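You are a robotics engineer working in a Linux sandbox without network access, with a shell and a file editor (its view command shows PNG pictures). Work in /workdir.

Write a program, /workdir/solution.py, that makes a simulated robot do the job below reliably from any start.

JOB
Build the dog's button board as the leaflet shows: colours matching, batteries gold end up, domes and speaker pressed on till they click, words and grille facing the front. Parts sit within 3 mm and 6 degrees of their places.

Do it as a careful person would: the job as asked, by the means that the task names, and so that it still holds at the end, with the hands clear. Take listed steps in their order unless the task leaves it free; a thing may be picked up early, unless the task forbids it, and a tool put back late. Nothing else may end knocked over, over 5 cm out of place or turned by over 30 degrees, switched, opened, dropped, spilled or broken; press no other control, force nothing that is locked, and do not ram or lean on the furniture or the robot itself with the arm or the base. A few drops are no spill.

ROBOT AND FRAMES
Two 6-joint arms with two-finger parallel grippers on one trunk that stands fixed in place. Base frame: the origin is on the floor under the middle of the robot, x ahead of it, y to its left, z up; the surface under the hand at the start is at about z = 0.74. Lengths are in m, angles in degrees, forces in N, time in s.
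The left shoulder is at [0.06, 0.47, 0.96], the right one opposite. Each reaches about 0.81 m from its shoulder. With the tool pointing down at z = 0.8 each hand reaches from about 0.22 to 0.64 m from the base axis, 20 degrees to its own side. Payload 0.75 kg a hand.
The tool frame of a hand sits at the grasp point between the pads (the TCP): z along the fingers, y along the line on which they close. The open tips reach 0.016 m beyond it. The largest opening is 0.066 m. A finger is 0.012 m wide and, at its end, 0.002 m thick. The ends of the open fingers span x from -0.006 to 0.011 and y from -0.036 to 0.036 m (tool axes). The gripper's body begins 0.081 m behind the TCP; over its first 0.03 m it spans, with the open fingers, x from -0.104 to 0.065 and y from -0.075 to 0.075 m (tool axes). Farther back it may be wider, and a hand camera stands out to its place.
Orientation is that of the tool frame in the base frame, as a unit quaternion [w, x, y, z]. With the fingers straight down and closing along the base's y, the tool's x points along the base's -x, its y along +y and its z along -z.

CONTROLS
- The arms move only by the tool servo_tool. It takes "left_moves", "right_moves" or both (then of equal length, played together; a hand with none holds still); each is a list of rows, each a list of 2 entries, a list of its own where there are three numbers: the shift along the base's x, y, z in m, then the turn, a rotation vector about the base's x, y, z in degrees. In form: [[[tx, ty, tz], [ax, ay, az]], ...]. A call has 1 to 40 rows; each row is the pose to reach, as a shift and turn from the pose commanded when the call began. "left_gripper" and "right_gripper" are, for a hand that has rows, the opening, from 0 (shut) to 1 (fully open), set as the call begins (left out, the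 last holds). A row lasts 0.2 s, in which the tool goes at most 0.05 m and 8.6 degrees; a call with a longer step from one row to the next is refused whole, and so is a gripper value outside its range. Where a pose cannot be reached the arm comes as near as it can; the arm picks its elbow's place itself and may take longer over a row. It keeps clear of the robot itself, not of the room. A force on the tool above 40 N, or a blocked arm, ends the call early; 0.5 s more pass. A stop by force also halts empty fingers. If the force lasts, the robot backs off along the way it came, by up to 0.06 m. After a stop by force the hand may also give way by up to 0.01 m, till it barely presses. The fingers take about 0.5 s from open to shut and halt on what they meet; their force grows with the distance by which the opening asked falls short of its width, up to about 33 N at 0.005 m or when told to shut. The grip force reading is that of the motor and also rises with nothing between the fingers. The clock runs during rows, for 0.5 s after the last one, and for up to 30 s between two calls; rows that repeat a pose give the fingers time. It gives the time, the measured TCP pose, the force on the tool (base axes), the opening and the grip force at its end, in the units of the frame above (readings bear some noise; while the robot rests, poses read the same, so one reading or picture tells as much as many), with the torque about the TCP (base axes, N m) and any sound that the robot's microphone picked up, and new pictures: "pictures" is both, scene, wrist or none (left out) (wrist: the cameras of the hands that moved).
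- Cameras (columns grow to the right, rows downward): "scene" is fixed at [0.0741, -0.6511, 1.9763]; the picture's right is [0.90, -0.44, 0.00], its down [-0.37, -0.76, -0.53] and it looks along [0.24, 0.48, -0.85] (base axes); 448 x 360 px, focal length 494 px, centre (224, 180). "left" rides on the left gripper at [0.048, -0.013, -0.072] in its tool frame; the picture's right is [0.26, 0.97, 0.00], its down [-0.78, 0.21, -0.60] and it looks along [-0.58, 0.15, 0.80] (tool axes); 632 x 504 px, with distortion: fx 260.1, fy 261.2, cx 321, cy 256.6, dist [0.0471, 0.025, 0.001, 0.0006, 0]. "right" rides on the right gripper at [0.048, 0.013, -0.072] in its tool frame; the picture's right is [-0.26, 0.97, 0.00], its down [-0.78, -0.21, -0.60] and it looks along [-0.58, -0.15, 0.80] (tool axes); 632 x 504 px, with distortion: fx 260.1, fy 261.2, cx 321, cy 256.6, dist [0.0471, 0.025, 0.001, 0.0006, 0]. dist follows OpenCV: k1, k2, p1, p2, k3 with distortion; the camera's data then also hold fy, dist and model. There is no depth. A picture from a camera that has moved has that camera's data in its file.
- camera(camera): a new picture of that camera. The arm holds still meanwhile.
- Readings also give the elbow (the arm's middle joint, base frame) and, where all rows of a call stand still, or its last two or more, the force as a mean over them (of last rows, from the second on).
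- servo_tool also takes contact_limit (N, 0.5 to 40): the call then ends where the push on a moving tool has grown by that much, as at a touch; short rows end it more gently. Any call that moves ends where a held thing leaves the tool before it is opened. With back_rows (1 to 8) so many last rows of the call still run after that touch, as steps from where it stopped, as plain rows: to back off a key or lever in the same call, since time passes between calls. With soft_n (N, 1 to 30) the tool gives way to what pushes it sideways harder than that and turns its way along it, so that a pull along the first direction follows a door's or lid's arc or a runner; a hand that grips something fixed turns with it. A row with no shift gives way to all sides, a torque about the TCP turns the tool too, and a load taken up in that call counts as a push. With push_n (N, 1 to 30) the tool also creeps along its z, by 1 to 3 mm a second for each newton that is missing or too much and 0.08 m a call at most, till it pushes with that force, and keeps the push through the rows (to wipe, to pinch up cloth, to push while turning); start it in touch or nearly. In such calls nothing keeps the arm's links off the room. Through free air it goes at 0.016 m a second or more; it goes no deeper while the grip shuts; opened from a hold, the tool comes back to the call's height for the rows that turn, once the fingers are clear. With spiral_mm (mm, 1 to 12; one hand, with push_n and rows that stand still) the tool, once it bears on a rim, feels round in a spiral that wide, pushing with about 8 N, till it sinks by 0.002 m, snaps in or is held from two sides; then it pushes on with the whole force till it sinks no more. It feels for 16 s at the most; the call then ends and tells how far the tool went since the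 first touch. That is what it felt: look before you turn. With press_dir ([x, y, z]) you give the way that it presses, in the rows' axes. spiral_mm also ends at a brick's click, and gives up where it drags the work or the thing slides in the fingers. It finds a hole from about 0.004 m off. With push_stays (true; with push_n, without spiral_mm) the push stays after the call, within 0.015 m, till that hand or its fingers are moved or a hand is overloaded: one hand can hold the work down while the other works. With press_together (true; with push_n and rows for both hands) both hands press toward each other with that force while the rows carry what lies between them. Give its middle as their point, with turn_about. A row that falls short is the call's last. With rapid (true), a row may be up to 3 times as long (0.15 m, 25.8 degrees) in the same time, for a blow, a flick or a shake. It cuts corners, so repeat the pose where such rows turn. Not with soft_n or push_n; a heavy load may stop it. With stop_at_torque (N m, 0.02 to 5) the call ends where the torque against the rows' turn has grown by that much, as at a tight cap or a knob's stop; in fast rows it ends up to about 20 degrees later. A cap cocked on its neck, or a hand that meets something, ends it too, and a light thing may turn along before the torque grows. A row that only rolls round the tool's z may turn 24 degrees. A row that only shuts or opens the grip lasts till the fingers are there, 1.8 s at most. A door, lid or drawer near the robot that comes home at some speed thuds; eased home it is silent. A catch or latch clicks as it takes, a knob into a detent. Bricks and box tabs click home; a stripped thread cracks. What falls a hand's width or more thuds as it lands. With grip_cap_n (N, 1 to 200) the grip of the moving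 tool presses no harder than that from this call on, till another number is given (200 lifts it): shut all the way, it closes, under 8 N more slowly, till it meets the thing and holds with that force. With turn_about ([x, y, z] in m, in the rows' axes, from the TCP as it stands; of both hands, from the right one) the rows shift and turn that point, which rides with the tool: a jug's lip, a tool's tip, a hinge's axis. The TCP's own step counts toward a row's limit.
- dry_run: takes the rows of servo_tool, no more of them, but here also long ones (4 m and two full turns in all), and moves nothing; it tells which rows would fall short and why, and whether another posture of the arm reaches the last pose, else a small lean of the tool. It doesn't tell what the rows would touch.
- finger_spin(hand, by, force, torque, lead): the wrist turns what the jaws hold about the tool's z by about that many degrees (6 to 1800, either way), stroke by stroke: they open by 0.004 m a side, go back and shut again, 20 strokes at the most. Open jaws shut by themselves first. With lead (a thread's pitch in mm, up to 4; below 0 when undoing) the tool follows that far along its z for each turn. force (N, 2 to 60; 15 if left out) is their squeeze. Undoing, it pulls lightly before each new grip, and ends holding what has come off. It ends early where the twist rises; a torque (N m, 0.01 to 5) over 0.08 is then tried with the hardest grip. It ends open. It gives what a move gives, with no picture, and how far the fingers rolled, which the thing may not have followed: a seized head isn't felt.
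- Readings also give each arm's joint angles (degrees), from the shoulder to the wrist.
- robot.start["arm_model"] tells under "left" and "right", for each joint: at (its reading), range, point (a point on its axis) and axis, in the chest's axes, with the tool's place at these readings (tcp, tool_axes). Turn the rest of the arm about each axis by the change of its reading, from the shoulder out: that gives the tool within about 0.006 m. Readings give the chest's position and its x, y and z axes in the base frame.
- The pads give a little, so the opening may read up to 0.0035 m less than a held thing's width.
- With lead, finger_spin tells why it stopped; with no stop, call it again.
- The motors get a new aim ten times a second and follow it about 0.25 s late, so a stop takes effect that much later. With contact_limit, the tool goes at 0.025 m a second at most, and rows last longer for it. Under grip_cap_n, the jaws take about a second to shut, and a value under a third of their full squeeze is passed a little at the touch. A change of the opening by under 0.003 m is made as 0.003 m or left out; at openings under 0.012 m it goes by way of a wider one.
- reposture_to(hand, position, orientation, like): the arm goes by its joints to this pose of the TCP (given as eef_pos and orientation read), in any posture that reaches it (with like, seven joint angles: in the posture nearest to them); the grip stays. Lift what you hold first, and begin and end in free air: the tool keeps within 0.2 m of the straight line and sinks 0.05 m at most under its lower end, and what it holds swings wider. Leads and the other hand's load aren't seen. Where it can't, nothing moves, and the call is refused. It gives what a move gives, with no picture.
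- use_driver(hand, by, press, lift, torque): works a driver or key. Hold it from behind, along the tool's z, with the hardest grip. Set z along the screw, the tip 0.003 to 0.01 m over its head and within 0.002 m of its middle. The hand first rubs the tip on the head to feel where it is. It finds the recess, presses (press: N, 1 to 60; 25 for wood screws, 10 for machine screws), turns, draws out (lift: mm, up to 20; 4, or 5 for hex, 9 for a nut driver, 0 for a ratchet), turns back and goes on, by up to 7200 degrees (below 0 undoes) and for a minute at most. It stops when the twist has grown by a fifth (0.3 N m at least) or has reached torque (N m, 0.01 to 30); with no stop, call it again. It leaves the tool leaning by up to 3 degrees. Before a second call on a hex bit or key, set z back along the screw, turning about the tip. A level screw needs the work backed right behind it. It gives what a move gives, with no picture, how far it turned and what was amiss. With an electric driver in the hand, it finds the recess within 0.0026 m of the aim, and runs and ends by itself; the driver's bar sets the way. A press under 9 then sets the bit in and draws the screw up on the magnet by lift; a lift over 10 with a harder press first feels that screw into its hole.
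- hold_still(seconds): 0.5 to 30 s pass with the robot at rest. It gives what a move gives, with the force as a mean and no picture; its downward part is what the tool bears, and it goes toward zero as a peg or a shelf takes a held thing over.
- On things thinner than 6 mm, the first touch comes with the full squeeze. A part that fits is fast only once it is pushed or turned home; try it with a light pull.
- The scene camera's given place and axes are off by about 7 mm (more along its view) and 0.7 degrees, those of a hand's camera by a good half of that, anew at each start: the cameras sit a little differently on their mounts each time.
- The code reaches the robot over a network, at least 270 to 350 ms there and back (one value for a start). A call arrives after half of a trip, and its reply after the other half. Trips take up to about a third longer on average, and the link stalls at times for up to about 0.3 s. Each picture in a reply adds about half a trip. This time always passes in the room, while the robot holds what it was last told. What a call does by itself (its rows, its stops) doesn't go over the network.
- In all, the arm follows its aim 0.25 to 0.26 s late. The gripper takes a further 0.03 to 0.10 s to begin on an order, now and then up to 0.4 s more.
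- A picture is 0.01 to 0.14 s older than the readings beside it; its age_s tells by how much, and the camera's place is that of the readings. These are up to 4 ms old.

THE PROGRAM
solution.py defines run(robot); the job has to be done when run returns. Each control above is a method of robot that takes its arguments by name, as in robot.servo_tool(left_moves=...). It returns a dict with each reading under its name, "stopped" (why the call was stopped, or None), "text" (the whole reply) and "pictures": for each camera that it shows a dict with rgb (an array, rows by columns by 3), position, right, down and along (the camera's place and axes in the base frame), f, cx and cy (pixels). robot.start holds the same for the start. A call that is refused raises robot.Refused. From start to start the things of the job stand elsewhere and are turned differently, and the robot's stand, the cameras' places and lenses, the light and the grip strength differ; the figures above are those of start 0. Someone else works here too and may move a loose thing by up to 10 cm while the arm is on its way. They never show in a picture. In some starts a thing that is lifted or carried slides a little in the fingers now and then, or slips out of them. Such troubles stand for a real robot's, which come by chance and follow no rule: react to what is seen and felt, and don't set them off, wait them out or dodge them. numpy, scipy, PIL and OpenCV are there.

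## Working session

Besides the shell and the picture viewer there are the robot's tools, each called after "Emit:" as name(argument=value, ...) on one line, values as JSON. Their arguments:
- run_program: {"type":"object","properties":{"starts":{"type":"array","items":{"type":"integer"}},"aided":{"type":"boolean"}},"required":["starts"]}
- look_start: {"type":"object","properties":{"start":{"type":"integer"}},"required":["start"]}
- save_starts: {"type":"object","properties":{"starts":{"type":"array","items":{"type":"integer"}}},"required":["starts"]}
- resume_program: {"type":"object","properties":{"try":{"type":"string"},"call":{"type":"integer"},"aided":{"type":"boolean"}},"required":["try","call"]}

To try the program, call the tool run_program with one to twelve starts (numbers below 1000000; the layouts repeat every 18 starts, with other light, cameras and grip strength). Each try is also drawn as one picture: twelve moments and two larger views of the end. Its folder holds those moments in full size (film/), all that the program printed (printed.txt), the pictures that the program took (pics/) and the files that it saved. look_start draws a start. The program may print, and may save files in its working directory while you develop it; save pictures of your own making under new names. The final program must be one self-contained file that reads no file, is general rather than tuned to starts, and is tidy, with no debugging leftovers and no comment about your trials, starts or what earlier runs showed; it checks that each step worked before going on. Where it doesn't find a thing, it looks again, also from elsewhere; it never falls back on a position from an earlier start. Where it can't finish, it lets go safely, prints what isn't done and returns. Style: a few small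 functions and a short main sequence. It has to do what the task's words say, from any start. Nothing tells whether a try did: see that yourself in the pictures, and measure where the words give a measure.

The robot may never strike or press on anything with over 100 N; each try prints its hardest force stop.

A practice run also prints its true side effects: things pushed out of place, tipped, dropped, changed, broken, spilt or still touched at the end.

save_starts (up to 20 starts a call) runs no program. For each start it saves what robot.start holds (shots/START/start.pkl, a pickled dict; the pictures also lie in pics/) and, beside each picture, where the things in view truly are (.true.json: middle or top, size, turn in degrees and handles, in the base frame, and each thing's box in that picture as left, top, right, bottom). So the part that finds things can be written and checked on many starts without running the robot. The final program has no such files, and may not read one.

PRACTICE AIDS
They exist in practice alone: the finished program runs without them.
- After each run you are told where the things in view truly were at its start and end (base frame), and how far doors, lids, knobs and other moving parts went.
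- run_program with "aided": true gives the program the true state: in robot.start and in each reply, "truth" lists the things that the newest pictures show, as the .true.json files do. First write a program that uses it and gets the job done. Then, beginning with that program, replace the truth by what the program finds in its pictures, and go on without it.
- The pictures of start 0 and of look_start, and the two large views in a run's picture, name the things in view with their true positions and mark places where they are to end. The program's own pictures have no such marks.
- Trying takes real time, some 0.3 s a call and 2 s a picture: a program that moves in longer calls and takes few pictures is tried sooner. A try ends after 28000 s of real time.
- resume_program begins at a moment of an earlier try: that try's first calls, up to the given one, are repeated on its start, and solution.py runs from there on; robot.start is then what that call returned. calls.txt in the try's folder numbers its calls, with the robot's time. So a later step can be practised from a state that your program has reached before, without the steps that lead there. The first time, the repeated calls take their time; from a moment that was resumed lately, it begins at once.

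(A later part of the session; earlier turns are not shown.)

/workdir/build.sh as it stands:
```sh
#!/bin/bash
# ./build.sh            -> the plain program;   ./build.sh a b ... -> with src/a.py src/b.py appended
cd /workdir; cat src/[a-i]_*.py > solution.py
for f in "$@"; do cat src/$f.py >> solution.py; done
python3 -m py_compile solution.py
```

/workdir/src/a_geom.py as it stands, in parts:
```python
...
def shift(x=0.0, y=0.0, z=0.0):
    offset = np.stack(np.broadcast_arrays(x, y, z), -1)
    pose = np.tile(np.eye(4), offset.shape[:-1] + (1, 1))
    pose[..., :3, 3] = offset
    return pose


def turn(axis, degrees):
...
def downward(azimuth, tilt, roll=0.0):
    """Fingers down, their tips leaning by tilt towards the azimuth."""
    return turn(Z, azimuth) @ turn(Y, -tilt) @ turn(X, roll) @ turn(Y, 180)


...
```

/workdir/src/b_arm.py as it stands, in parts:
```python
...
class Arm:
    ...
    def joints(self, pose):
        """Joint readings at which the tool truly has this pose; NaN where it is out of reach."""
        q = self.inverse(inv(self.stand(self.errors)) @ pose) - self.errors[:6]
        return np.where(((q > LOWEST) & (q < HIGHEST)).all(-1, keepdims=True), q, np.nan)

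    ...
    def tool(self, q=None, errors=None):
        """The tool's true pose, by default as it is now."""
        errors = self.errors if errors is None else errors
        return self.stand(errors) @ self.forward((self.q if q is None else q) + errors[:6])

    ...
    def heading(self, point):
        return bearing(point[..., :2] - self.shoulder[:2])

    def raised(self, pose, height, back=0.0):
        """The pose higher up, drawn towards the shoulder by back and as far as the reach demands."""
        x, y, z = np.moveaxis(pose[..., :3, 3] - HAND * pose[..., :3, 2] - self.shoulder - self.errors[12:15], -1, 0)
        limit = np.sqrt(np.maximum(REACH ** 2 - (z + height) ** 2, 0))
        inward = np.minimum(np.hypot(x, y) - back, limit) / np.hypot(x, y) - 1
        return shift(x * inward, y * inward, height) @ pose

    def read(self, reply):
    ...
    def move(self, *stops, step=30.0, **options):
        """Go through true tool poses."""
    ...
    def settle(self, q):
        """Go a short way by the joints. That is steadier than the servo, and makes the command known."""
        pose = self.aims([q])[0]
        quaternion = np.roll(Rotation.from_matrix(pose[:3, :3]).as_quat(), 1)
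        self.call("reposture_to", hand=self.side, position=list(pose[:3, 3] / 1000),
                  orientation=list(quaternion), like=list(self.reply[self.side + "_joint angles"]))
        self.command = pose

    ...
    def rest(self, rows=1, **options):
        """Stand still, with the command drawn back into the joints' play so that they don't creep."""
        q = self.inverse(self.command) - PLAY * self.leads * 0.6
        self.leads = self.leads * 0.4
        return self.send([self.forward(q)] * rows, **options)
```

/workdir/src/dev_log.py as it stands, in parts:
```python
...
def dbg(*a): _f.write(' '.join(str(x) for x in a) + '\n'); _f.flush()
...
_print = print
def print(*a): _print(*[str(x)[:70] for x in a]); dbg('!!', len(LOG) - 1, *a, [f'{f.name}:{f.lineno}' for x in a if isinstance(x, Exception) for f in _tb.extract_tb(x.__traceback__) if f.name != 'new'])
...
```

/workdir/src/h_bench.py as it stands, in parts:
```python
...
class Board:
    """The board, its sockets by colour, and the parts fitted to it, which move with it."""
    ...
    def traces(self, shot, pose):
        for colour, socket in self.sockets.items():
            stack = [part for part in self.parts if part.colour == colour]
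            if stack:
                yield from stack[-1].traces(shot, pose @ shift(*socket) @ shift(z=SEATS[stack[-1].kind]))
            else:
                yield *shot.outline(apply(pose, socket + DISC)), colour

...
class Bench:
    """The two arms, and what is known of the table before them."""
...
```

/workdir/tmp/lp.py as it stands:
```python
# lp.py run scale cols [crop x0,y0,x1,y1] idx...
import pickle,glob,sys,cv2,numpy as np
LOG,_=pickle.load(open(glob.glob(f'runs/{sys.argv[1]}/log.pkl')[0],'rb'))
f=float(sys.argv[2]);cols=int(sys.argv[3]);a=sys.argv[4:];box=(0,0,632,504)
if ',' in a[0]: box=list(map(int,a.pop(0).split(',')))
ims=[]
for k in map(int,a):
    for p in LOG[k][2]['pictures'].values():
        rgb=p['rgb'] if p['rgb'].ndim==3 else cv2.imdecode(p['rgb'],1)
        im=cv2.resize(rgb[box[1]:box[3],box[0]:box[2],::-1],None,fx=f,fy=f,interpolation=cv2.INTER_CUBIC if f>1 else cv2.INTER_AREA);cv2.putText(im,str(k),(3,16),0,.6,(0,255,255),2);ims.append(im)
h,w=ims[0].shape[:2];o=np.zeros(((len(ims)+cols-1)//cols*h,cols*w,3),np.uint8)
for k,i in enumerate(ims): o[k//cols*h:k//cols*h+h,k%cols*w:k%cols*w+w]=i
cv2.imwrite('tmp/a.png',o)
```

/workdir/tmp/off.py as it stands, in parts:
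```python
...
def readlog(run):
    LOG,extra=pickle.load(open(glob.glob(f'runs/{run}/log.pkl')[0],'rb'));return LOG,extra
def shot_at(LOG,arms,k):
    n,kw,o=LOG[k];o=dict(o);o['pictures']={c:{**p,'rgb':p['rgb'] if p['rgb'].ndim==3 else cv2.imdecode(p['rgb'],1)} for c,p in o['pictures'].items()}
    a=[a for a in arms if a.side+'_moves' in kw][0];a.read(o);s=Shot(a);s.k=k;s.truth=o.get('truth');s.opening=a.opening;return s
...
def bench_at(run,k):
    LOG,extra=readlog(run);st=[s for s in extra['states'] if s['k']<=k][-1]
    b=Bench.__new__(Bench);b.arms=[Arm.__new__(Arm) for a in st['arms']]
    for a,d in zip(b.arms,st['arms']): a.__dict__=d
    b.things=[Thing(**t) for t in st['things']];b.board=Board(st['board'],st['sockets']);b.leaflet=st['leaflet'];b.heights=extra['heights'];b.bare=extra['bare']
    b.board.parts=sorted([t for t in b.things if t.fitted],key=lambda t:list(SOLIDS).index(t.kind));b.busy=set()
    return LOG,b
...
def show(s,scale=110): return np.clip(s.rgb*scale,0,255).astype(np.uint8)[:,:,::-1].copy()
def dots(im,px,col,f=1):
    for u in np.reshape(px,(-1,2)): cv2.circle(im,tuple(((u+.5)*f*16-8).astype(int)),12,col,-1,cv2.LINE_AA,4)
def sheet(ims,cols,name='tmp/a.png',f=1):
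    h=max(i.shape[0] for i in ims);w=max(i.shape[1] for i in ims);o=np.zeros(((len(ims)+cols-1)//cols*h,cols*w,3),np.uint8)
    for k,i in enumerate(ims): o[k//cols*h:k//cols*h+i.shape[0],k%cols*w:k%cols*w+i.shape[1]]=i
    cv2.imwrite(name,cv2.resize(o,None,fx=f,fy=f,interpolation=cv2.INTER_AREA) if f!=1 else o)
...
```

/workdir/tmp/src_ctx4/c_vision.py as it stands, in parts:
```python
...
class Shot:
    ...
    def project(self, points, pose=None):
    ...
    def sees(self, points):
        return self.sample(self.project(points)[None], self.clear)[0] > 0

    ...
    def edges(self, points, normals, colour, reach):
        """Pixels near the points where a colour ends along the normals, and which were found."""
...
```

```bash
cd /workdir && cut -c1-220 runs/018_start7/dbg.txt | awk '/^## 251/{f=1} f{print} /^## 6[0-9][0-9].*dome/{exit}' | grep -v "fit .* board" | sed 's/\] \[.*\] \[\([^]]*\] \[[^]]*\] rot\)/] .. [\1/' | head -150
```

```text
## 251 purple base left (458,321) az-20 t0 J3 102 -> (461,57) az-40 t0 J3 48 FINAL 1.7 lean 0.0 cpu 64
    fit 253 purple base [96.] [0.2 0.2 0.  0.  0.  0. ]
    creep 258 [-2.  -0.8 -1.4] .. [-0.7 -0.2 -0.6] [0.5 0.2 0.7] rot [ 0.4  0.6 -0.2] Fz 2.7 open 65.8
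!! 261 the purple base slipped out ['fit_all:1368', 'advance:1345', 'transfer:1334']
  update 272 4 [6, 6, 6, 1] [('gold battery', array([392. , 151.2, 747.7]), np.float64(0.0))] cpu 65
## 272 purple base left (458,329) az0 t0 J3 103 -> (461,57) az-41 t0 J3 48 FINAL 1.7 lean 0.0 cpu 65
    fit 274 purple base [98.] [0.1 0.1 0.  0.  0.  0. ]
    creep 279 [-1.6  0.7 -1.4] .. [-0.9 -0.3 -0.2] [ 1.1 -0.4  0.5] rot [ 0.2  0.2 -0.3] Fz 2.7 open 66.0
    fit 282 purple base [85.] [ 0.5  0.3  0.9 -0.3 -0.8 -0. ]
    fit 284 purple base [] [0. 0. 0. 0. 0. 0.]
    fit 284 purple base [] [0. 0. 0. 0. 0. 0.]
    creep 290 [-2.5 -0.3 -3.3] .. [-0.1 -0.4 -1. ] [ 0.5 -0.2  3.7] rot [ 0.  -0.1 -0.2] Fz 8.4 open 52.2
    push 291 6 went [ 0.4  0.5 -6.2] [-0.2 -0.3  0.1] z 775.1 Fz 7.8 dt 2.8 
    push 293 8 went [-0.6 -0.2 -0.3] [-0.5 -0.4 -0. ] z 774.8 Fz 11.4 dt 2.9 
    fit 301 purple base [96. 66.] [ 0.2 -0.7  0.2 -1.3 -0.5  0. ]
    verify 301 [ 0.2 -0.7  0.2 -1.3 -0.5  0. ] true [460.  61. 761.] [-72.0] board [521. 139. 749.] [-90.0]
   => fitted True clicked False
## 301 gold battery left (396,149) az178 t-10 J3 92 -> (532,409) az10 t-10 J3 80 stage 9.6 lean 90.0 cpu 76
    fit 303 gold battery [90.] [-0.3  0.   0.   0.   0.  -0.5]
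    creep 308 [-2.5  0.4 -1.9] .. [-0.4 -0.2 -0.3] [-0.1  0.1 -0.3] rot [ 0.5  0.4 -0. ] Fz 2.1 open 29.9
    fit 311 gold battery [58.] [-0.4  0.4 -1.8  0.4 -1.2  0.4]
    fit 313 gold battery [47.] [ 0.  0.  0. -0.  0. -0.]
    fit 313 gold battery [75.] [ 0.7  0.5 -2.1 -0.6  1.8 -0.8]
    creep 319 [-1.9  0.4 -1.7] .. [0.2 0.1 0.3] [-1.   0.4  0.6] rot [ 0.2  0.5 -0.3] Fz 6.0 open 14.5
    fit 324 gold battery [89.] [-2.5  0.5  0.  -0.   0.   0.3]
    verify 324 [-2.5  0.5  0.  -0.   0.   0.3] true [533. 411. 748.] [-79.0] board [521. 139. 749.] [-90.0]
   => fitted False clicked False
## 324 gold battery left (515,405) az-170 t-40 J3 122 -> (451,56) az20 t50 J3 71 FINAL 3.9 lean 0.0 cpu 79
    fit 326 gold battery [77.] [-0.6 -0.5  0.  -0.  -0.  -0.1]
    creep 331 [-2.6 -0.5 -1.3] .. [-0.3 -0.2 -0.4] [-0.4 -0.2 -0.3] rot [-0.   0.6  0.1] Fz 3.4 open 29.9
    fit 334 gold battery [77.] [ 1.8  0.  -3.5  0.1 -6.8 -0.4]
    fit 336 gold battery [26.] [-0.  0.  0. -0. -0.  0.]
    fit 336 gold battery [82.] [ 1.5  0.7  3.2  2.5 -7.1  0. ]
    creep 342 [-3.3  0.7 -5. ] .. [-0.9 -0.1  0.4] [ 1.  -0.6  3.1] rot [ 0.2  0.2 -0.1] Fz 5.5 open 14.5
    push 343 6 went [ 1.5 -0.  -0.1] [-0.3 -0.3  0.1] z 802.3 Fz 8.7 dt 2.8 
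    SPIRAL 345 10 went [ 1.   8.5 -9.2] [-0.4 -0.9 -0.6] z 793.1 Fz 1.8 dt 18.1 ): it sank and bears again, or is held from two side
    push 347 12 went [-0.3 -0.8 -1.1] [-0.8 -2.  -0.8] z 792.0 Fz 14.2 dt 2.9 
    fit 355 gold battery [0. 0.] [0. 0. 0. 0. 0. 0.]
!! 355 the gold battery is not where it was put ['fit_all:1368', 'advance:1345', 'transfer:1338', 'verify:1279']
  update 366 4 [6, 6, 6, 1] [('gold battery', array([463.1,  59.6, 778.9]), np.float64(0.96))] cpu 84
## 366 gold battery left (469,61) az-29 t-1 J3 50 -> (461,214) az-30 t10 J3 98 FINAL 1.8 lean 0.0 cpu 87
    fit 368 gold battery [94.] [ 0.  -0.4  0.   0.   0.   0. ]
    creep 373 [-1.2  1.  -1.2] .. [-0.7  0.2 -0.6] [ 0.  -0.1  0.1] rot [0.6 0.5 0. ] Fz 1.8 open 29.9
    fit 376 gold battery [92.] [-0.6  0.  -0.3 -0.4  1.3  0. ]
    fit 378 gold battery [62.] [ 0. -0.  0.  0.  0. -0.]
    fit 378 gold battery [90.] [ 0.6  0.1  0.3  0.3 -0.6 -0. ]
    creep 384 [-2.9  1.3 -2.2] .. [-0.2  0.5 -0.9] [0.3 0.6 1.8] rot [-0.   0.2  0.1] Fz 4.2 open 14.0
    push 385 6 went [-1.3 -0.5 -6.8] [0.3 0.3 0. ] z 798.1 Fz 2.6 dt 2.9 
    push 387 12 went [-1.4  0.2 -8.7] [-1.4 -2.2 -0. ] z 789.5 Fz 11.7 dt 2.9 
    fit 395 gold battery [92. 94.] [-0.5  0.5 -0.4  0.2  1.   0. ]
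    verify 395 [-0.5  0.5 -0.4  0.2  1.   0. ] true [460. 218. 768.] [28.0] board [521. 139. 749.] [-90.0]
   => fitted True clicked False
## 395 gold battery left (322,86) az-50 t0 J3 92 -> (461,135) az-40 t0 J3 72 FINAL 1.7 lean 0.0 cpu 90
    fit 397 gold battery [92.] [-0.4  0.1  0.   0.   0.   0. ]
    creep 402 [-2.3 -0.2 -2. ] .. [ 0.   0.4 -0.5] [ 0.7 -0.4  1. ] rot [0.5 0.2 0.2] Fz 2.7 open 29.9
    fit 405 gold battery [98.] [-0.2  0.6 -0.7  2.9  3.1  0. ]
    fit 407 gold battery [84.] [ 0.  0.  0. -0.  0.  0.]
    creep 413 [-2.7  0.5 -2.9] .. [-0.4 -0.4 -0.3] [-1.1  0.2 -0.7] rot [ 0.3  0.5 -0.1] Fz 2.4 open 13.8
    push 414 6 went [  3.4   0.3 -13.5] [-0.4 -0.6 -0. ] z 789.1 Fz 12.0 dt 3.0 
    push 416 12 went [-0.1  0.2 -0.2] [-0.7 -0.6 -0.2] z 788.9 Fz 16.5 dt 2.9 
    fit 424 gold battery [86. 95.] [ 2.2 -1.  -1.4  0.4  0.7 -0. ]
    verify 424 [ 2.2 -1.  -1.4  0.4  0.7 -0. ] true [462. 138. 768.] [-170.0] board [521. 139. 749.] [-90.0]
   => fitted True clicked False
## 424 gold battery left (375,319) az-20 t0 J3 121 -> (540,213) az-30 t0 J3 63 FINAL 1.7 lean 0.0 cpu 92
    fit 426 gold battery [87.] [-0.1 -0.1  0.   0.   0.   0. ]
    creep 431 [-1.2  0.2 -1.1] .. [0.8 0.1 0.1] [-1.   0.1 -0.5] rot [ 0.1  0.3 -0. ] Fz 2.5 open 29.9
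    fit 434 gold battery [82.] [-0.9  0.5  0.7  0.2  1.6  0. ]
    fit 436 gold battery [78.] [ 0. -0.  0.  0.  0. -0.]
    creep 442 [-2.3 -1.4 -2.2] .. [ 0.2 -0.7  0.9] [-0.  -0.6  0.4] rot [ 0.   0.2 -0.1] Fz 3.0 open 13.8
    push 443 6 went [  0.5   0.  -13.6] [-0.1 -0.3 -0. ] z 788.1 Fz 12.1 dt 2.9 
    push 445 12 went [-0.4 -0.1 -0.1] [-0.5 -0.9  0.1] z 788.1 Fz 14.3 dt 2.9 
    fit 453 gold battery [93. 96.] [-0.7 -0.9  0.  -0.4  2.5 -0. ]
    verify 453 [-0.7 -0.9  0.  -0.4  2.5 -0. ] true [539. 216. 768.] [-4.0] board [521. 139. 749.] [-90.0]
   => fitted True clicked False
## 453 gold battery left (392,80) az-50 t0 J3 76 -> (461,57) az-40 t0 J3 48 FINAL 1.7 lean 0.0 cpu 94
    fit 455 gold battery [88.] [0. 0. 0. 0. 0. 0.]
    creep 460 [-3.1  0.6 -2.5] .. [-0.4 -0.1 -0.2] [-0.2 -0.2 -0.1] rot [ 0.6  0.4 -0.1] Fz 1.9 open 29.9
    fit 463 gold battery [97.] [-1.1  0.9  0.2  2.   3.6  0. ]
    fit 465 gold battery [28.] [ 0. -0.  0.  0.  0.  0.]
    fit 465 gold battery [89.] [ 0.3 -0.8  0.2 -1.   0.4  0. ]
    creep 471 [-2.8  0.7 -1.8] .. [-0.2  0.2 -0.6] [0.8 0.6 4.7] rot [0.2 0.  0.1] Fz 1.3 open 13.8
    push 472 6 went [ 1.5  0.4 -1.9] [-0.5 -0.4 -0. ] z 805.3 Fz 6.7 dt 2.8 
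    SPIRAL 474 10 went [-10.5  -2.5  -8.7] [ 0.  -0.2 -0.2] z 796.6 Fz 4.6 dt 11.1 ): it sank and bears again, or is held from two side
    push 476 12 went [-1.1  0.5 -0.7] [-1.5 -1.5 -0.3] z 795.9 Fz 13.5 dt 2.9 
    fit 484 gold battery [0. 0.] [-0.   0.5  0.9  0.7  3.7 -0. ]
!! 484 the gold battery is not where it was put ['fit_all:1368', 'advance:1345', 'transfer:1338', 'verify:1279']
  update 495 4 [6, 6, 6, 1] [('gold battery', array([454.5,  63. , 777.4]), np.float64(0.9))] cpu 98
## 495 gold battery left (448,66) az-48 t24 J3 87 -> (463,56) az-40 t0 J3 47 FINAL 2.1 lean 0.0 cpu 99
    fit 497 gold battery [68.] [-0.7  0.7  0.   0.   0.   0. ]
    creep 502 [-1.6  0.3 -0.7] .. [-1.4  0.3 -1.1] [ 0.3  0.2 -0.5] rot [ 0.6  0.2 -0.1] Fz 2.2 open 29.9
    fit 505 gold battery [83.] [  7.5  -4.1   2.9  -9.1 -13.    0. ]
    fit 507 gold battery [24.] [-0.  0. -0. -0. -0. -0.]
    fit 507 gold battery [94.] [-0.9 -0.1  1.5 -1.5 -1.4  0. ]
    creep 513 [-1.7  0.6 -2.8] .. [-1.6  0.6 -3.5] [-46.   -0.6  -0.5] rot [0.6 0.6 0.1] Fz 1.2 open 13.8
    push 514 6 went [  3.5   0.  -11.5] [-0.7 -0.7  0.1] z 789.5 Fz 10.4 dt 2.9 
    push 516 12 went [-0.   0.   0.4] [-0.4 -0.4  0.1] z 789.9 Fz 15.3 dt 2.9 
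    fit 524 gold battery [0. 0.] [0. 0. 0. 0. 0. 0.]
!! 524 the gold battery is not where it was put ['fit_all:1368', 'advance:1345', 'transfer:1338', 'verify:1279']
  update 535 4 [6, 6, 6, 1] [('gold battery', array([429. ,  86.8, 771.5]), np.float64(1.0))] cpu 104
## 535 gold battery left (430,85) az-50 t4 J3 73 -> (540,135) az-30 t5 J3 52 FINAL 1.7 lean 0.0 cpu 105
    fit 537 gold battery [82.] [0.1 0.1 0.  0.  0.  0. ]
    creep 542 [-3.6 -1.3 -2.9] .. [1.1 0.6 0.4] [3.  0.9 2.7] rot [-0.2 -0.2  0. ] Fz 2.2 open 29.9
    fit 545 gold battery [90.] [-2.3  0.6  0.2 -0.8  4.5 -0. ]
    fit 547 gold battery [95.] [ 0. -0.  0.  0.  0.  0.]
    creep 553 [-3.3  0.6 -2.4] .. [-0.4 -0.4 -1.3] [1.1 0.7 5.8] rot [0.2 0.4 0.1] Fz -1.4 open 14.0
    push 554 6 went [ 4.4  0.1 -2.2] [-1.  -1.6 -0.4] z 808.8 Fz 7.7 dt 2.9 
    SPIRAL 556 10 went [ 8.1  5.5 -3.7] [-1.2 -2.   0.2] z 805.1 Fz 9.6 dt 18.3 
    push 558 12 went [-3.9 -0.1  0.3] [-2.  -2.5 -0.3] z 805.4 Fz 12.7 dt 2.9 
    fit 566 gold battery [37. 37.] [-0.8  0.2 -0.4 -1.4 -1.3  0. ]
!! 566 the gold battery is not where it was put ['fit_all:1368', 'advance:1345', 'transfer:1338', 'verify:1279']
  update 577 4 [6, 6, 6, 1] [('gold battery', array([551.5, 134.9, 785.5]), np.float64(0.99))] cpu 111
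## 577 gold battery left (553,136) az-30 t10 J3 56 -> (538,136) az-30 t15 J3 69 FINAL 1.8 lean 0.0 cpu 112
    fit 579 gold battery [95.] [-0.  0.  0.  0.  0.  0.]
    creep 584 [-1.7 -0.5 -1. ] .. [ 0.5 -0.3  1.5] [ 0.  -0.2 -0.2] rot [0.1 0.1 0.1] Fz 3.4 open 29.9
    fit 587 gold battery [89.] [ 1.3  0.9 -0.4  1.8 -2.5 -0. ]
    fit 589 gold battery [85.] [ 0. -0.  0.  0.  0.  0.]
    creep 595 [-3.5 -0.1 -2.5] .. [ 0.4 -0.4 -0. ] [-0.  -0.2  1.9] rot [0.1 0.2 0. ] Fz 5.3 open 14.3
    push 596 6 went [ -1.5  -0.3 -11.8] [0.2 0.3 0.1] z 792.7 Fz 2.3 dt 2.9 
    push 598 12 went [-0.7  0.6 -3.5] [-1.1 -1.7  0.1] z 789.2 Fz 14.3 dt 2.8 
    fit 606 gold battery [92. 94.] [-1.   0.3 -1.7  0.7  2.5  0. ]
    verify 606 [-1.   0.3 -1.7  0.7  2.5  0. ] true [538. 139. 768.] [-130.0] board [521. 139. 749.] [-90.0]
   => fitted True clicked False
## 606 gold battery left (348,182) az-40 t5 J3 112 -> (461,58) az-40 t5 J3 57 FINAL 1.7 lean 0.0 cpu 113
    fit 608 gold battery [90.] [ 1.3 -2.8  0.   0.   0.   0. ]
    creep 613 [-3.1 -0.9 -2.6] .. [-0.1 -0.2 -0.1] [0.3 0.2 0.9] rot [0.5 0.3 0.1] Fz 2.3 open 29.9
    fit 616 gold battery [95.] [-1.8  1.9  2.7  2.8  2.9  0. ]
    fit 618 gold battery [88.] [ 0. -0.  0.  0.  0.  0.]
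    creep 624 [-3.  -0.9 -2.4] .. [-0.1  0.2  0.1] [0.6 0.1 2.2] rot [0.3 0.2 0.2] Fz 4.5 open 14.0
    push 625 6 went [ 0.1 -0.5 -1.1] [-0.1 -0.1 -0.4] z 802.1 Fz 9.6 dt 2.9 
    SPIRAL 627 10 went [  0.3  -0.3 -14.8] [-0.3 -0.2 -0. ] z 787.3 Fz 2.9 dt 3.1 ): it sank and bears again, or is held from two side
    push 629 12 went [-0.6  0.   0.1] [-0.8 -0.8 -0.1] z 787.4 Fz 14.5 dt 2.9 
    fit 637 gold battery [92. 98.] [ 0.4 -0.1 -0.3  1.7  2.3  0. ]
    verify 637 [ 0.4 -0.1 -0.3  1.7  2.3  0. ] true [462.  60. 768.] [-25.0] board [521. 139. 749.] [-90.0]
   => fitted True clicked False
## 637 gold battery left (304,12) az-60 t15 J3 91 -> (537,59) az-40 t15 J3 46 FINAL 2.0 lean 0.0 cpu 114
    fit 639 gold battery [65.] [ 0.7 -0.   0.   0.   0.   0. ]
    creep 644 [-0.8  0.3  0.2] .. [-0.5  0.  -0.9] [-0.2 -0.1  0.1] rot [ 0.2  0.1 -0. ] Fz 2.2 open 29.9
    fit 647 gold battery [42.] [-2.3  2.2  5.2 -2.5  1.3 -0. ]
    fit 649 gold battery [34.] [ 0. -0.  0.  0.  0.  0.]
    fit 649 gold battery [98.] [-1.6  1.3  1.9  0.8  2.7  0. ]
    creep 655 [-3.1  0.6 -6.4] .. [-0.8 -0.   0.2] [0.8 0.6 3.4] rot [ 0.2  0.1 -0. ] Fz 4.6 open 14.0
    push 656 6 went [ 2.3 -0.4  0.2] [-0.3 -0.5 -0. ] z 804.6 Fz 8.5 dt 2.9 
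    SPIRAL 658 10 went [  0.5  -0.2 -10.5] [-1.  -0.9 -0.1] z 794.1 Fz 4.1 dt 4.4 ): it sank and bears again, or is held from two side
    push 660 12 went [-2.1 -0.  -5. ] [-1.1 -1.3 -0.1] z 789.1 Fz 14.1 dt 3.0 
    fit 668 gold battery [95.] [-0.6  0.5 -0.5  1.4  2.7 -0. ]
    verify 668 [-0.6  0.5 -0.5  1.4  2.7 -0. ] true [539.  61. 768.] [17.0] board [521. 139. 749.] [-90.0]
   => fitted True clicked False
## 668 yellow dome right (612,-148) az37 t20 J3 51 -> (339,-150) az60 t20 J3 120 stage 8.7 lean 0.0 cpu 116
```

```bash
cd /workdir && python3 - <<'E'
exec(open('tmp/off.py').read())
LOG,_=readlog('018_start7')
for k in range(511,515): n,kw,o=LOG[k];print(k,n,kw.get('position'),o['left_joint angles'],np.array(o['left_eef_pos'])*1000,o['left_force'],o['stopped'],o['clock'])
print(LOG[513][2]['text'][:300])
print([(j['at'],j['range']) for j in LOG[0][2]['arm_model']['left']['joints']] if 'joints' in LOG[0][2]['arm_model']['left'] else LOG[0][2]['arm_model']['left'])
for run,ks in(('018_start2',(339,342,353)),('018_start10',(363,366,))):
    LOG,_=readlog(run)
    for k in range(ks[0]-3,ks[-1]+14):
        if LOG[k][2].get('pictures'): print(run,k,[tuple(np.round(np.array(t['centre'])*1000).astype(int).tolist()) for t in LOG[k][2]['truth'] if 'battery' in t['name']])
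E
grep "^## .*battery" runs/018_start2/dbg.txt | cut -c1-100;  python3 lp.py 018_start7 0.66 3 407 465 547 649 484 566 2>/dev/null || python3 tmp/lp.py 018_start7 1.5 3 150,130,430,370 407 465 547 649 484 566
```

```text
511 reposture_to [np.float64(0.43689180218830403), np.float64(0.08634051192276952), np.float64(0.8323643508654406)] [43.6, 63.8, 0.0, 31.8, 6.1, 102.2, 1.9] [432.5  87.5 821.3] [0.4, -0.9, 0.2] None 922.4
512 reposture_to [np.float64(0.4372701076403994), np.float64(0.08752958709928964), np.float64(0.8140666844484917)] [43.4, 65.1, 0.0, 31.7, 6.0, 101.2, 1.6] [433.7  88.8 807.5] [-7.6, 7.4, 1.4] None 923.6
513 reposture_to [np.float64(0.4376049234818973), np.float64(0.08634557468030687), np.float64(0.8103435756944641)] [43.4, 65.6, 0.0, 31.7, 5.9, 101.1, 1.6] [433.4  89.4 803.5] [-10.1, 10.2, 1.2] None 924.7
514 servo_tool None [43.4, 66.7, 0.0, 31.4, 6.0, 99.4, 1.6] [435.9  86.9 792.2] [8.2, -7.8, 10.4] None 927.6
clock: 924.7
left_eef_pos: [0.4334, 0.0894, 0.8035]
left_orientation: [-0.167, 0.352, 0.921, 0.013]
left_force: [-10.1, 10.2, 1.2]
left_moment: [0.11, 0.17, -0.01]
left_opening: 0.0138
left_gripper_force: 32.5
left_joint angles: [43.4, 65.6, 0.0, 31.7, 5.9, 101.1, 1.6]
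left_elbow: [0.277, 0.2659, 1.
{'at': [18.1, 14.82, 0.0, 81.96, -0.01, 84.04, 17.96], 'range': [[-175.0, 175.0], [-104.0, 70.0], [0.0, 0.0], [2.0, 178.0], [-175.0, 175.0], [-105.0, 126.0], [-175.0, 175.0]], 'point': [[0.06, 0.47, -0.0481], [0.06, 0.47, 0.0], [0.06, 0.47, 0.0], [0.1876, 0.4283, 0.2748], [0.3764, 0.3666, 0.2512], [0.4708, 0.3357, 0.2394], [0.4694, 0.3362, 0.1347]], 'axis': [[0.0, 0.0, -1.0], [0.3107, 0.9505, 0.0], [0.0, 0.0, 0.0], [0.3107, 0.9505, 0.0], [-0.9439, 0.3085, 0.1179], [0.3107, 0.9505, 0.0001], [0.0135, -0.0046, 0.9999]], 'slides': [False, False, False, False, False, False, False], 'tcp': [0.4682, 0.3366, 0.0397], 'tool_axes': [[-0.9999, 0.0016, 0.0127], [0.0016, 1.0, 0.0045], [-0.0127, 0.0046, -0.9999]]}
018_start2 338 [(442, 80, 768), (559, 428, 753), (313, 145, 753), (303, 78, 753), (440, 4, 768), (518, 2, 768)]
018_start2 340 [(442, 80, 768), (559, 428, 753), (313, 145, 753), (303, 78, 753), (440, 4, 768), (518, 2, 768)]
018_start2 342 [(442, 80, 768), (559, 428, 753), (321, 208, 754), (303, 78, 753), (440, 4, 768), (518, 2, 768)]
018_start2 347 [(442, 80, 768), (559, 428, 753), (321, 208, 754), (303, 78, 753), (440, 4, 768), (518, 2, 768)]
018_start2 349 [(442, 80, 768), (559, 428, 753), (321, 208, 754), (303, 78, 753), (440, 4, 768), (518, 2, 768)]
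018_start2 351 [(442, 80, 768), (559, 428, 753), (321, 208, 754), (303, 78, 753), (440, 4, 768), (518, 2, 768)]
018_start2 353 [(442, 80, 768), (559, 428, 753), (321, 208, 754), (303, 78, 753), (440, 4, 768), (518, 2, 768)]
018_start2 355 [(442, 80, 768), (559, 428, 753), (321, 208, 754), (303, 78, 753), (440, 4, 768), (518, 2, 768)]
018_start2 363 [(442, 80, 768), (559, 428, 753), (321, 208, 754), (303, 81, 778), (440, 4, 768), (518, 2, 768)]
018_start2 365 [(442, 80, 768), (559, 428, 753), (321, 208, 754), (442, 162, 819), (440, 4, 768), (518, 2, 768)]
018_start10 362 [(461, 32, 768), (324, 293, 753), (529, 291, 753), (401, 192, 753), (462, 109, 768), (323, 134, 753)]
018_start10 364 [(461, 32, 768), (324, 293, 753), (529, 291, 753), (401, 192, 753), (462, 109, 768), (323, 134, 753)]
018_start10 366 [(461, 32, 768), (324, 293, 753), (529, 291, 753), (401, 192, 753), (462, 109, 768), (323, 134, 753)]
018_start10 377 [(461, 32, 768), (329, 233, 754), (529, 291, 753), (401, 192, 753), (462, 109, 768), (323, 134, 753)]
018_start10 379 [(461, 32, 768), (329, 233, 754), (529, 291, 753), (401, 192, 753), (462, 109, 768), (323, 134, 753)]
## 251 gold battery right (373,-197) az40 t10 J3 113 -> (434,6) az50 t10 J3 50 FINAL 1.7 lean 0.0 cp
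## 281 gold battery right (312,-239) az10 t25 J3 137 -> (508,3) az39 t25 J3 52 FINAL 2.6 lean 0.0 cp
## 310 gold battery left (309,315) az-40 t0 J3 133 -> (435,82) az-51 t0 J3 65 FINAL 1.7 lean 0.0 cpu
## 340 gold battery left (306,144) az-60 t0 J3 106 -> (514,160) az-40 t0 J3 60 FINAL 1.7 lean 0.0 cp
## 353 gold battery left (297,77) az-60 t0 J3 93 -> (437,160) az-41 t0 J3 84 FINAL 1.7 lean 0.0 cpu 
## 384 gold battery left (551,432) az-10 t0 J3 83 -> (514,160) az-41 t0 J3 60 FINAL 1.7 lean 0.0 cpu
## 413 gold battery left (312,209) az-50 t10 J3 126 -> (512,83) az-40 t10 J3 55 FINAL 1.8 lean 0.0 c
```

View /workdir/tmp/a.png

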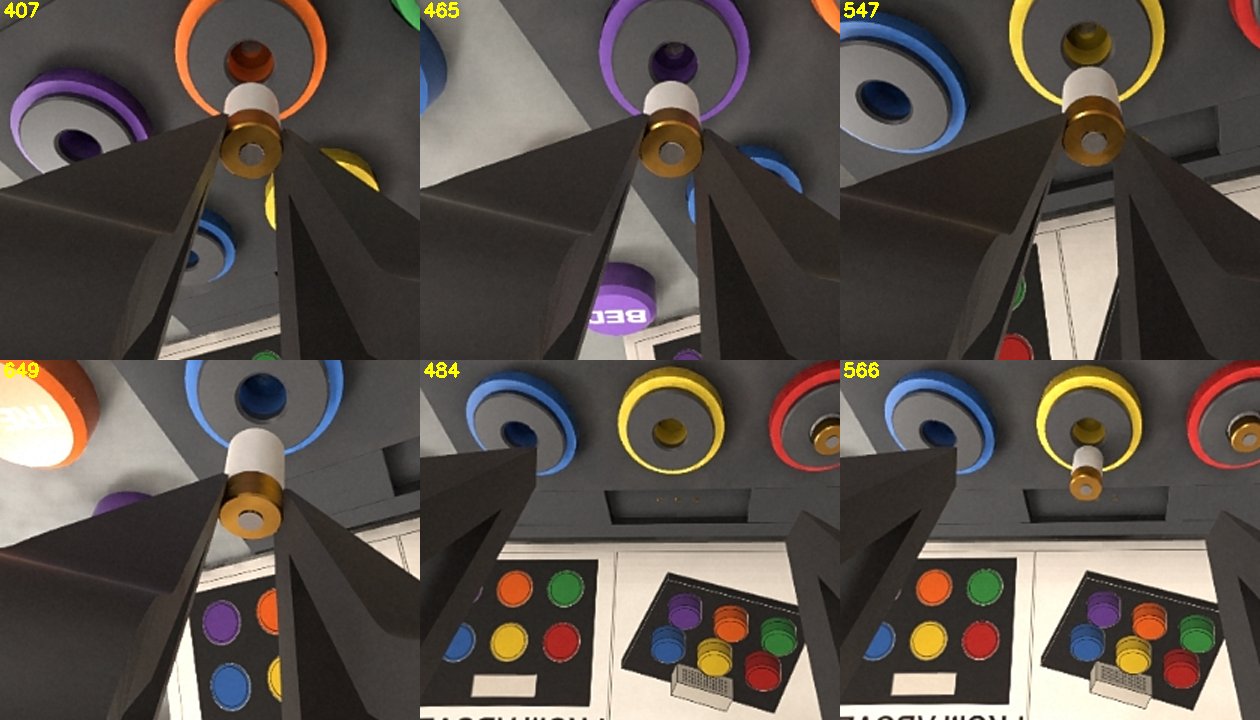

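```bash
cd /workdir && cat > src/x5.py <<'E'
def _run(robot):
    b=Bench(robot);b.board=Board(np.eye(4),{});rng=np.random.default_rng(0);R={};b.things=[];a=b.arms[0]
    cases=[(440,210,-33,0),(445,55,-47,0),(520,210,-30,0),(520,60,-40,15),(520,130,-40,0),(440,130,0,30),(470,150,-30,-10),(460,100,-60,25),(455,0,-50,12),(520,140,70,-30),(530,80,-100,40),(590,165,-90,20)]
    V={'B':((30,24,18,12,7,3,0),4,6,.6,2,4),'C':((32,27,22,17,12,7,2,-3),5,8,.6,2,0),'D':((32,27,22,17,12,7,2,-3),1e9,8,.6,2,0),'E':((26,22,18,14,10,6,2,-2),3,6,.5,2,0),'F':((32,27,22,17,12,7,2,-3),5,8,.35,1,0)}
    for name,(H,sr,st,g,skip,land) in V.items():
        M=[]
        for x,y,az,tilt in cases:
            P=shift(x+rng.normal()*3,y+rng.normal()*3,800)@downward(az,tilt)
            if not a.joints(P)[2]>38: continue
            Rz=turn(Z,a.heading(P[:3,3]))[:3,:3]
            line=lambda h:a.raised(shift(*Rz[:,1]*h/st)@P,h,-h/sr)
            a.move(shift(420+rng.normal()*40,250+rng.normal()*60,900)@downward(-30,0),a.raised(line(H[0]+8),15),line(H[0]+8),step=40);a.rest()
            trim=np.zeros(3);m=[]
            for i,G in enumerate([line(h) for h in H]+[shift(z=-land)@P]*(land>0)):
                a.settle(a.joints(a.raised(shift(*trim)@G,0)));e=(G-a.tool())[:3,3];m.append(-Rz.T@e)
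                if i>=skip: trim+=(g if i>skip else .9)*e
            dbg(name,a.q[2].round(),*m);M.append(m)
        M=np.array(M);_print(name,len(M),'mean',M[:,-1].mean(0).round(2).tolist(),'rms',*[np.sqrt((M[:,k]**2).mean(0)).round(2).tolist() for k in(-3,-2,-1)])
E
./build.sh dev_log x5
```

```text
(no output)
```

Emit:
run_program(starts=[1])

```text
start 1: the program ran to its end; ended at 828 s after 602 calls; force stops 0; side effects: none; picture: runs/019_start1/film.png
truly, at the start (base frame, m): button board middle [0.499, 0.133, 0.749], turned -90.0 degrees; red button base middle [0.59, 0.305, 0.75], turned -83.0 degrees; short battery middle [0.343, 0.296, 0.753], turned 146.0 degrees; yellow button base middle [0.462, 0.328, 0.75], turned 111.0 degrees; short battery middle [0.308, 0.132, 0.753], turned 49.0 degrees; blue button base middle [0.588, 0.39, 0.75], turned 15.0 degrees; short battery middle [0.35, 0.351, 0.753], turned 110.0 degrees; green button base middle [0.489, 0.445, 0.75], turned 135.0 degrees; short battery middle [0.31, -0.016, 0.753], turned 26.0 degrees; orange button base middle [0.579, 0.48, 0.75], turned -161.0 degrees; short battery middle [0.329, -0.166, 0.753], turned 156.0 degrees; purple button base middle [0.379, 0.443, 0.75], turned -1.0 degrees; short battery middle [0.323, 0.093, 0.753], turned 145.0 degrees; red dome middle [0.431, -0.131, 0.751], turned -79.0 degrees; yellow dome middle [0.605, -0.167, 0.751], turned -88.0 degrees; blue dome middle [0.428, -0.047, 0.751], turned -88.0 degrees
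truly, at the end (base frame, m): button board middle [0.499, 0.133, 0.749], turned -90.0 degrees; red button base middle [0.59, 0.305, 0.75], turned -83.0 degrees; short battery middle [0.343, 0.296, 0.753], turned 146.0 degrees; yellow button base middle [0.462, 0.328, 0.75], turned 111.0 degrees; short battery middle [0.308, 0.132, 0.753], turned 49.0 degrees; blue button base middle [0.588, 0.39, 0.75], turned 15.0 degrees; short battery middle [0.35, 0.351, 0.753], turned 110.0 degrees; green button base middle [0.489, 0.445, 0.75], turned 135.0 degrees; short battery middle [0.31, -0.016, 0.753], turned 26.0 degrees; orange button base middle [0.579, 0.48, 0.75], turned -161.0 degrees; short battery middle [0.329, -0.166, 0.753], turned 156.0 degrees; purple button base middle [0.379, 0.443, 0.75], turned -1.0 degrees; short battery middle [0.323, 0.093, 0.753], turned 145.0 degrees; red dome middle [0.431, -0.131, 0.751], turned -79.0 degrees; yellow dome middle [0.605, -0.167, 0.751], turned -88.0 degrees; blue dome middle [0.451, -0.027, 0.751], turned -86.0 degrees
B 12 mean [-0.31, -0.41, 0.42] rms [0.8, 0.48, 1.89] [0.78, 0.29, 1.39] [0.59, 0.52, 0.74]
C 12 mean [0.01, 0.0, 0.22] rms [0.8, 0.33, 0.67] [0.38, 0.35, 0.58] [0.68, 0.3, 1.26]
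D 12 mean [-0.24, -0.11, -0.44] rms [0.68, 0.42, 0.87] [1.41, 0.37, 1.5] [0.91, 0.37, 1.08]
E 12 mean [-0.19, 0.02, -0.26] rms [0.46, 0.46, 1.25] [0.49, 0.26, 1.03] [0.35, 0.39, 0.55]
F 12 mean [-0.19, 0.02, -0.06] rms [0.79, 0.27, 1.34] [0.44, 0.32, 0.67] [0.52, 0.32, 0.95]
fitted [0, 0, 0, 0] calls 603
```

```bash
cd /workdir; cat runs/019_start1/dbg.txt | grep "^[CE]"
```

```text
C 91.0 [-1.9  0.5 -1.5] [-1.7  0.7 -0.7] [-1.3  0.5 -0.6] [-0.2  0.5  0.1] [-0.2 -0.1 -0.4] [-0.5  0.1 -0.3] [ 0.1 -0.3  0.1] [0.5 0.2 0. ]
C 53.0 [-1.4  1.2 -2.4] [-2.2  0.8 -3.7] [-2.   0.5 -2.5] [ 0.9 -0.4  3.2] [ 0.  -0.5  0. ] [-0.3 -0.1 -0.2] [ 0.2  0.2 -0. ] [-0.7  0.1 -1.5]
C 69.0 [-1.2  0.2  0.4] [-0.7  0.  -0.5] [-1.4 -0.2 -0.9] [-1.6 -0.1 -2.1] [ 1.  -0.5  1. ] [-0.1  0.5  0.3] [-0.   0.5  0.8] [ 0.6 -0.3  0.3]
C 53.0 [-1.8  0.1 -2. ] [-1.9  0.1 -2.8] [-2.1  0.  -2.4] [-0.1 -0.1  1.6] [0.4 0.5 1.1] [ 1.  -0.1  1.3] [-0.   0.4  0.6] [ 0.1 -0.1  0.3]
C 48.0 [-2.3 -0.7 -4.5] [-2.5 -0.6 -6.4] [-2.3  0.3 -5.5] [0.3 0.9 4. ] [ 0.3 -0.3  0.7] [ 0.1 -0.9  0.6] [-0.5 -0.3 -0.8] [-0.1  0.1  1.2]
C 96.0 [-0.7  0.3  0.5] [-1.1  0.7  0. ] [-1.5  0.7 -0.3] [0.5 0.  0.6] [ 1.2 -0.6  0.6] [-1.1 -0.1 -1. ] [-0.2  0.3  0.5] [ 1.  -0.3  1. ]
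C 56.0 [-0.7  0.   0.8] [0.3 0.1 3.1] [-0.9  0.5  0.4] [-0.7 -0.3 -0.9] [-1.4  0.1 -2.3] [ 1.8 -0.3  0.6] [-0.1 -0.1 -0.4] [0.5 0.5 2. ]
C 92.0 [-0.1  0.8  2. ] [-1.2  0.   0.3] [-1.3  0.7 -0. ] [-0.9 -0.3 -0.2] [ 0.6 -0.   0.5] [ 0.2 -0.  -0.2] [-0.2 -0.5  0.2] [-0.6 -0.2  0.3]
C 48.0 [-2.6  0.3 -6.8] [-2.4 -0.4 -6.6] [-2.2  0.2 -5.3] [1.9 0.3 6.8] [-0.5  0.1 -0.6] [-1.3 -0.1 -1.3] [ 0.8 -0.4  1.2] [-0.7 -0.6 -2.3]
C 64.0 [-1.3 -0.3 -0.1] [-1.5  0.5 -0.1] [-1.6  1.  -0.5] [1.  0.2 0.9] [ 0.4 -0.9  0. ] [-0.1 -0.1  0. ] [-0.6 -0.5  0. ] [-0.4  0.4 -0.6]
C 59.0 [-1.2  0.6  0.7] [-1.4  1.2 -0.1] [-0.7  0.3  0.7] [-0.1  0.4 -0.3] [-0.7  0.2 -0.7] [0.3 0.2 0.2] [ 0.6  0.1 -0.2] [-1.  -0.1 -0.2]
C 44.0 [-2.   0.9 -3.7] [-1.8  0.3 -4.3] [-2.8  0.6 -7. ] [ 0.4 -0.3  2.9] [ 0.4 -0.1  2.1] [-0.1  0.2  0.2] [-0.2  0.2  0.7] [1.1 0.2 2.1]
E 91.0 [-1.2  1.4 -0.7] [-1.8 -0.1 -0.8] [-1.2  0.1 -0.8] [-0.5 -0.1 -0.3] [0.  0.4 0.2] [-0.4  0.8  0.1] [-0.2 -0.1 -0.7] [-0.2 -0.9  0.1]
E 54.0 [-2.1  0.4 -4.9] [-2.9 -0.3 -7.2] [-3.1 -0.3 -7.1] [ 0.9 -0.1  4. ] [0.9 0.6 1.9] [-0.8  0.6 -1.6] [ 0.2  0.5 -0.1] [-0.3  0.6 -0.6]
E 70.0 [-1.3  0.8 -1. ] [-2.2  0.1 -2.6] [-0.9  0.4 -0.4] [-0.7 -0.7  0. ] [-0.8 -0.4 -0.5] [-0.   0.5  0.1] [ 0.4 -0.4  0.5] [-0.   0.2 -0.4]
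E 52.0 [-3.   1.3 -8.8] [-3.   0.3 -8.3] [-3.3  0.2 -8.6] [-0.4  0.5 -0.7] [ 2.1 -0.3  5. ] [-0.7 -0.5 -3.3] [-0.5 -0.1 -0. ] [-0.8 -0.1 -0.7]
E 47.0 [-1.8  0.2 -3. ] [-3.3  0.2 -8.5] [-3.3  0.3 -8.4] [0.2 0.6 1.2] [ 1.  -0.1  2.7] [ 0.3  0.1 -0.1] [-1.4 -0.  -3. ] [-0.4 -0.3 -0.6]
E 97.0 [-0.8  0.7 -0. ] [-1.   0.4 -0.2] [-1.   0.2  0.1] [-0.2  0.6 -0.7] [-0.2  0.5  0.3] [-0.4  0.1 -0.2] [-0.1  0.1 -0.1] [ 0.2 -0.2  0.3]
E 57.0 [-2.1 -0.6 -2.9] [-1.2  0.2 -0.8] [-1.   0.5 -0.9] [-0.5 -0.5  0.4] [ 0.5 -0.1  0.8] [ 0.5 -0.7  1. ] [0.  0.  0.5] [-0.4  0.6 -0.9]
E 90.0 [-1.4 -0.   0.5] [-1.7 -0.5  0.5] [-1.5  0.4 -0.3] [-0.7  0.2 -0.2] [0.1 0.1 0.4] [ 0.1 -0.3  0.3] [-0.  -0.2  0.1] [0.2 0.2 0.5]
E 51.0 [-1.   0.   0.4] [-1.2  0.8 -1.3] [-2.   1.  -2.8] [-0.4  0.3  1.1] [0.6 0.2 1.4] [ 0.1 -0.3  0.2] [ 0.1 -0.5 -0.1] [-0.1 -0.1 -1. ]
E 62.0 [-0.8  0.7  0.1] [-1.   0.1 -0.7] [-1.1  0.3 -1.3] [0.2 0.3 1.1] [-0.7  0.  -0.5] [0.2 0.1 0.3] [-0.2  0.1  0.5] [-0.4  0.4  0.1]
E 58.0 [-1.   0.5  0.2] [-1.   0.6 -0.1] [-1.2  0.8 -1. ] [-0.7 -0.3 -0. ] [0.5 0.4 1.3] [0.2 0.3 0.6] [-0.5 -0.3 -0.7] [ 0.2 -0.   0.3]
E 42.0 [-2.3  0.1 -6.4] [-3.   0.7 -9.2] [-3.2  0.2 -8.6] [ 0.3 -0.5  2.7] [ 0.2  0.6 -0.9] [-0.8  0.4 -1.9] [-0.3 -0.2 -1.4] [-0.3 -0.  -0.2]
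```

```bash
cd /workdir && cat > tmp/ov.py <<'E'
# ov.py run k[:thing-filter] ... : overlay of the state's things on pictures (refit thing nearest to image centre)
exec(open('tmp/off.py').read())
def overlay(s,things,f=1):
    im=cv2.resize(show(s),None,fx=f,fy=f,interpolation=cv2.INTER_CUBIC)
    for t in things:
        for p,n,c in t.traces(s,t.pose):
            if len(p):
                px,fo=s.edges(p,n,c,3);v=s.sees(p)
                dots(im,s.project(p)[v],(0,255,0),f);dots(im,px[v&fo],(255,0,255),f)
    cv2.putText(im,str(s.k),(3,16),0,.6,(0,255,255),2)
    return im
E
cat > tmp/t1.py <<'E'
exec(open('tmp/ov.py').read())
ims=[]
LOG,b=bench_at('018_start0',614)
for k in (612,614):
    s=shot_at(LOG,b.arms,k);print(LOG[k][2]['pictures'][s.arm.side].get('age_s'),s.q,[t for t in s.truth if 'orange dome' in t['name'] or 'board' in t['name']]);ims.append(overlay(s,[t for t in b.things if t.kind=='dome']))
for k0,k in((253,256),(267,270)):
    LOG,b=bench_at('018_start10',k0);s=shot_at(LOG,b.arms,k);T=[t for t in b.things if t.kind=='battery' and not t.upright];print(T[0].middle,[t['centre'] for t in s.truth if 'battery' in t['name']])
    u=s.project(T[0].middle).astype(int);ims.append(overlay(s,T,3)[3*u[1]-252:3*u[1]+252,3*u[0]-316:3*u[0]+316])
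sheet(ims,2)
E
python3 tmp/t1.py
```

```text
0.114 [50.2 50.6 56.3 -0.9 58.1  1.5] [{'name': 'button board', 'centre': [0.517, -0.003, 0.749], 'size': [0.25, 0.21, 0.018], 'yaw': -89.0, 'tilt': 0, 'foot_top_z': [0.74, 0.758]}]
0.141 [49.7 48.8 47.8 -8.4 67.6 29.8] [{'name': 'button board', 'centre': [0.517, -0.003, 0.749], 'size': [0.25, 0.21, 0.018], 'yaw': -89.0, 'tilt': 0, 'foot_top_z': [0.74, 0.758]}]
[391.5 -18.  747.7] [[0.479, 0.272, 0.753], [0.324, 0.293, 0.753], [0.529, 0.291, 0.753], [0.401, 0.192, 0.753], [0.394, -0.015, 0.748]]
[391.7 -17.7 747.7] [[0.479, 0.272, 0.753], [0.324, 0.293, 0.753], [0.529, 0.291, 0.753], [0.401, 0.192, 0.753], [0.394, -0.015, 0.748], [0.323, 0.134, 0.753]]
```

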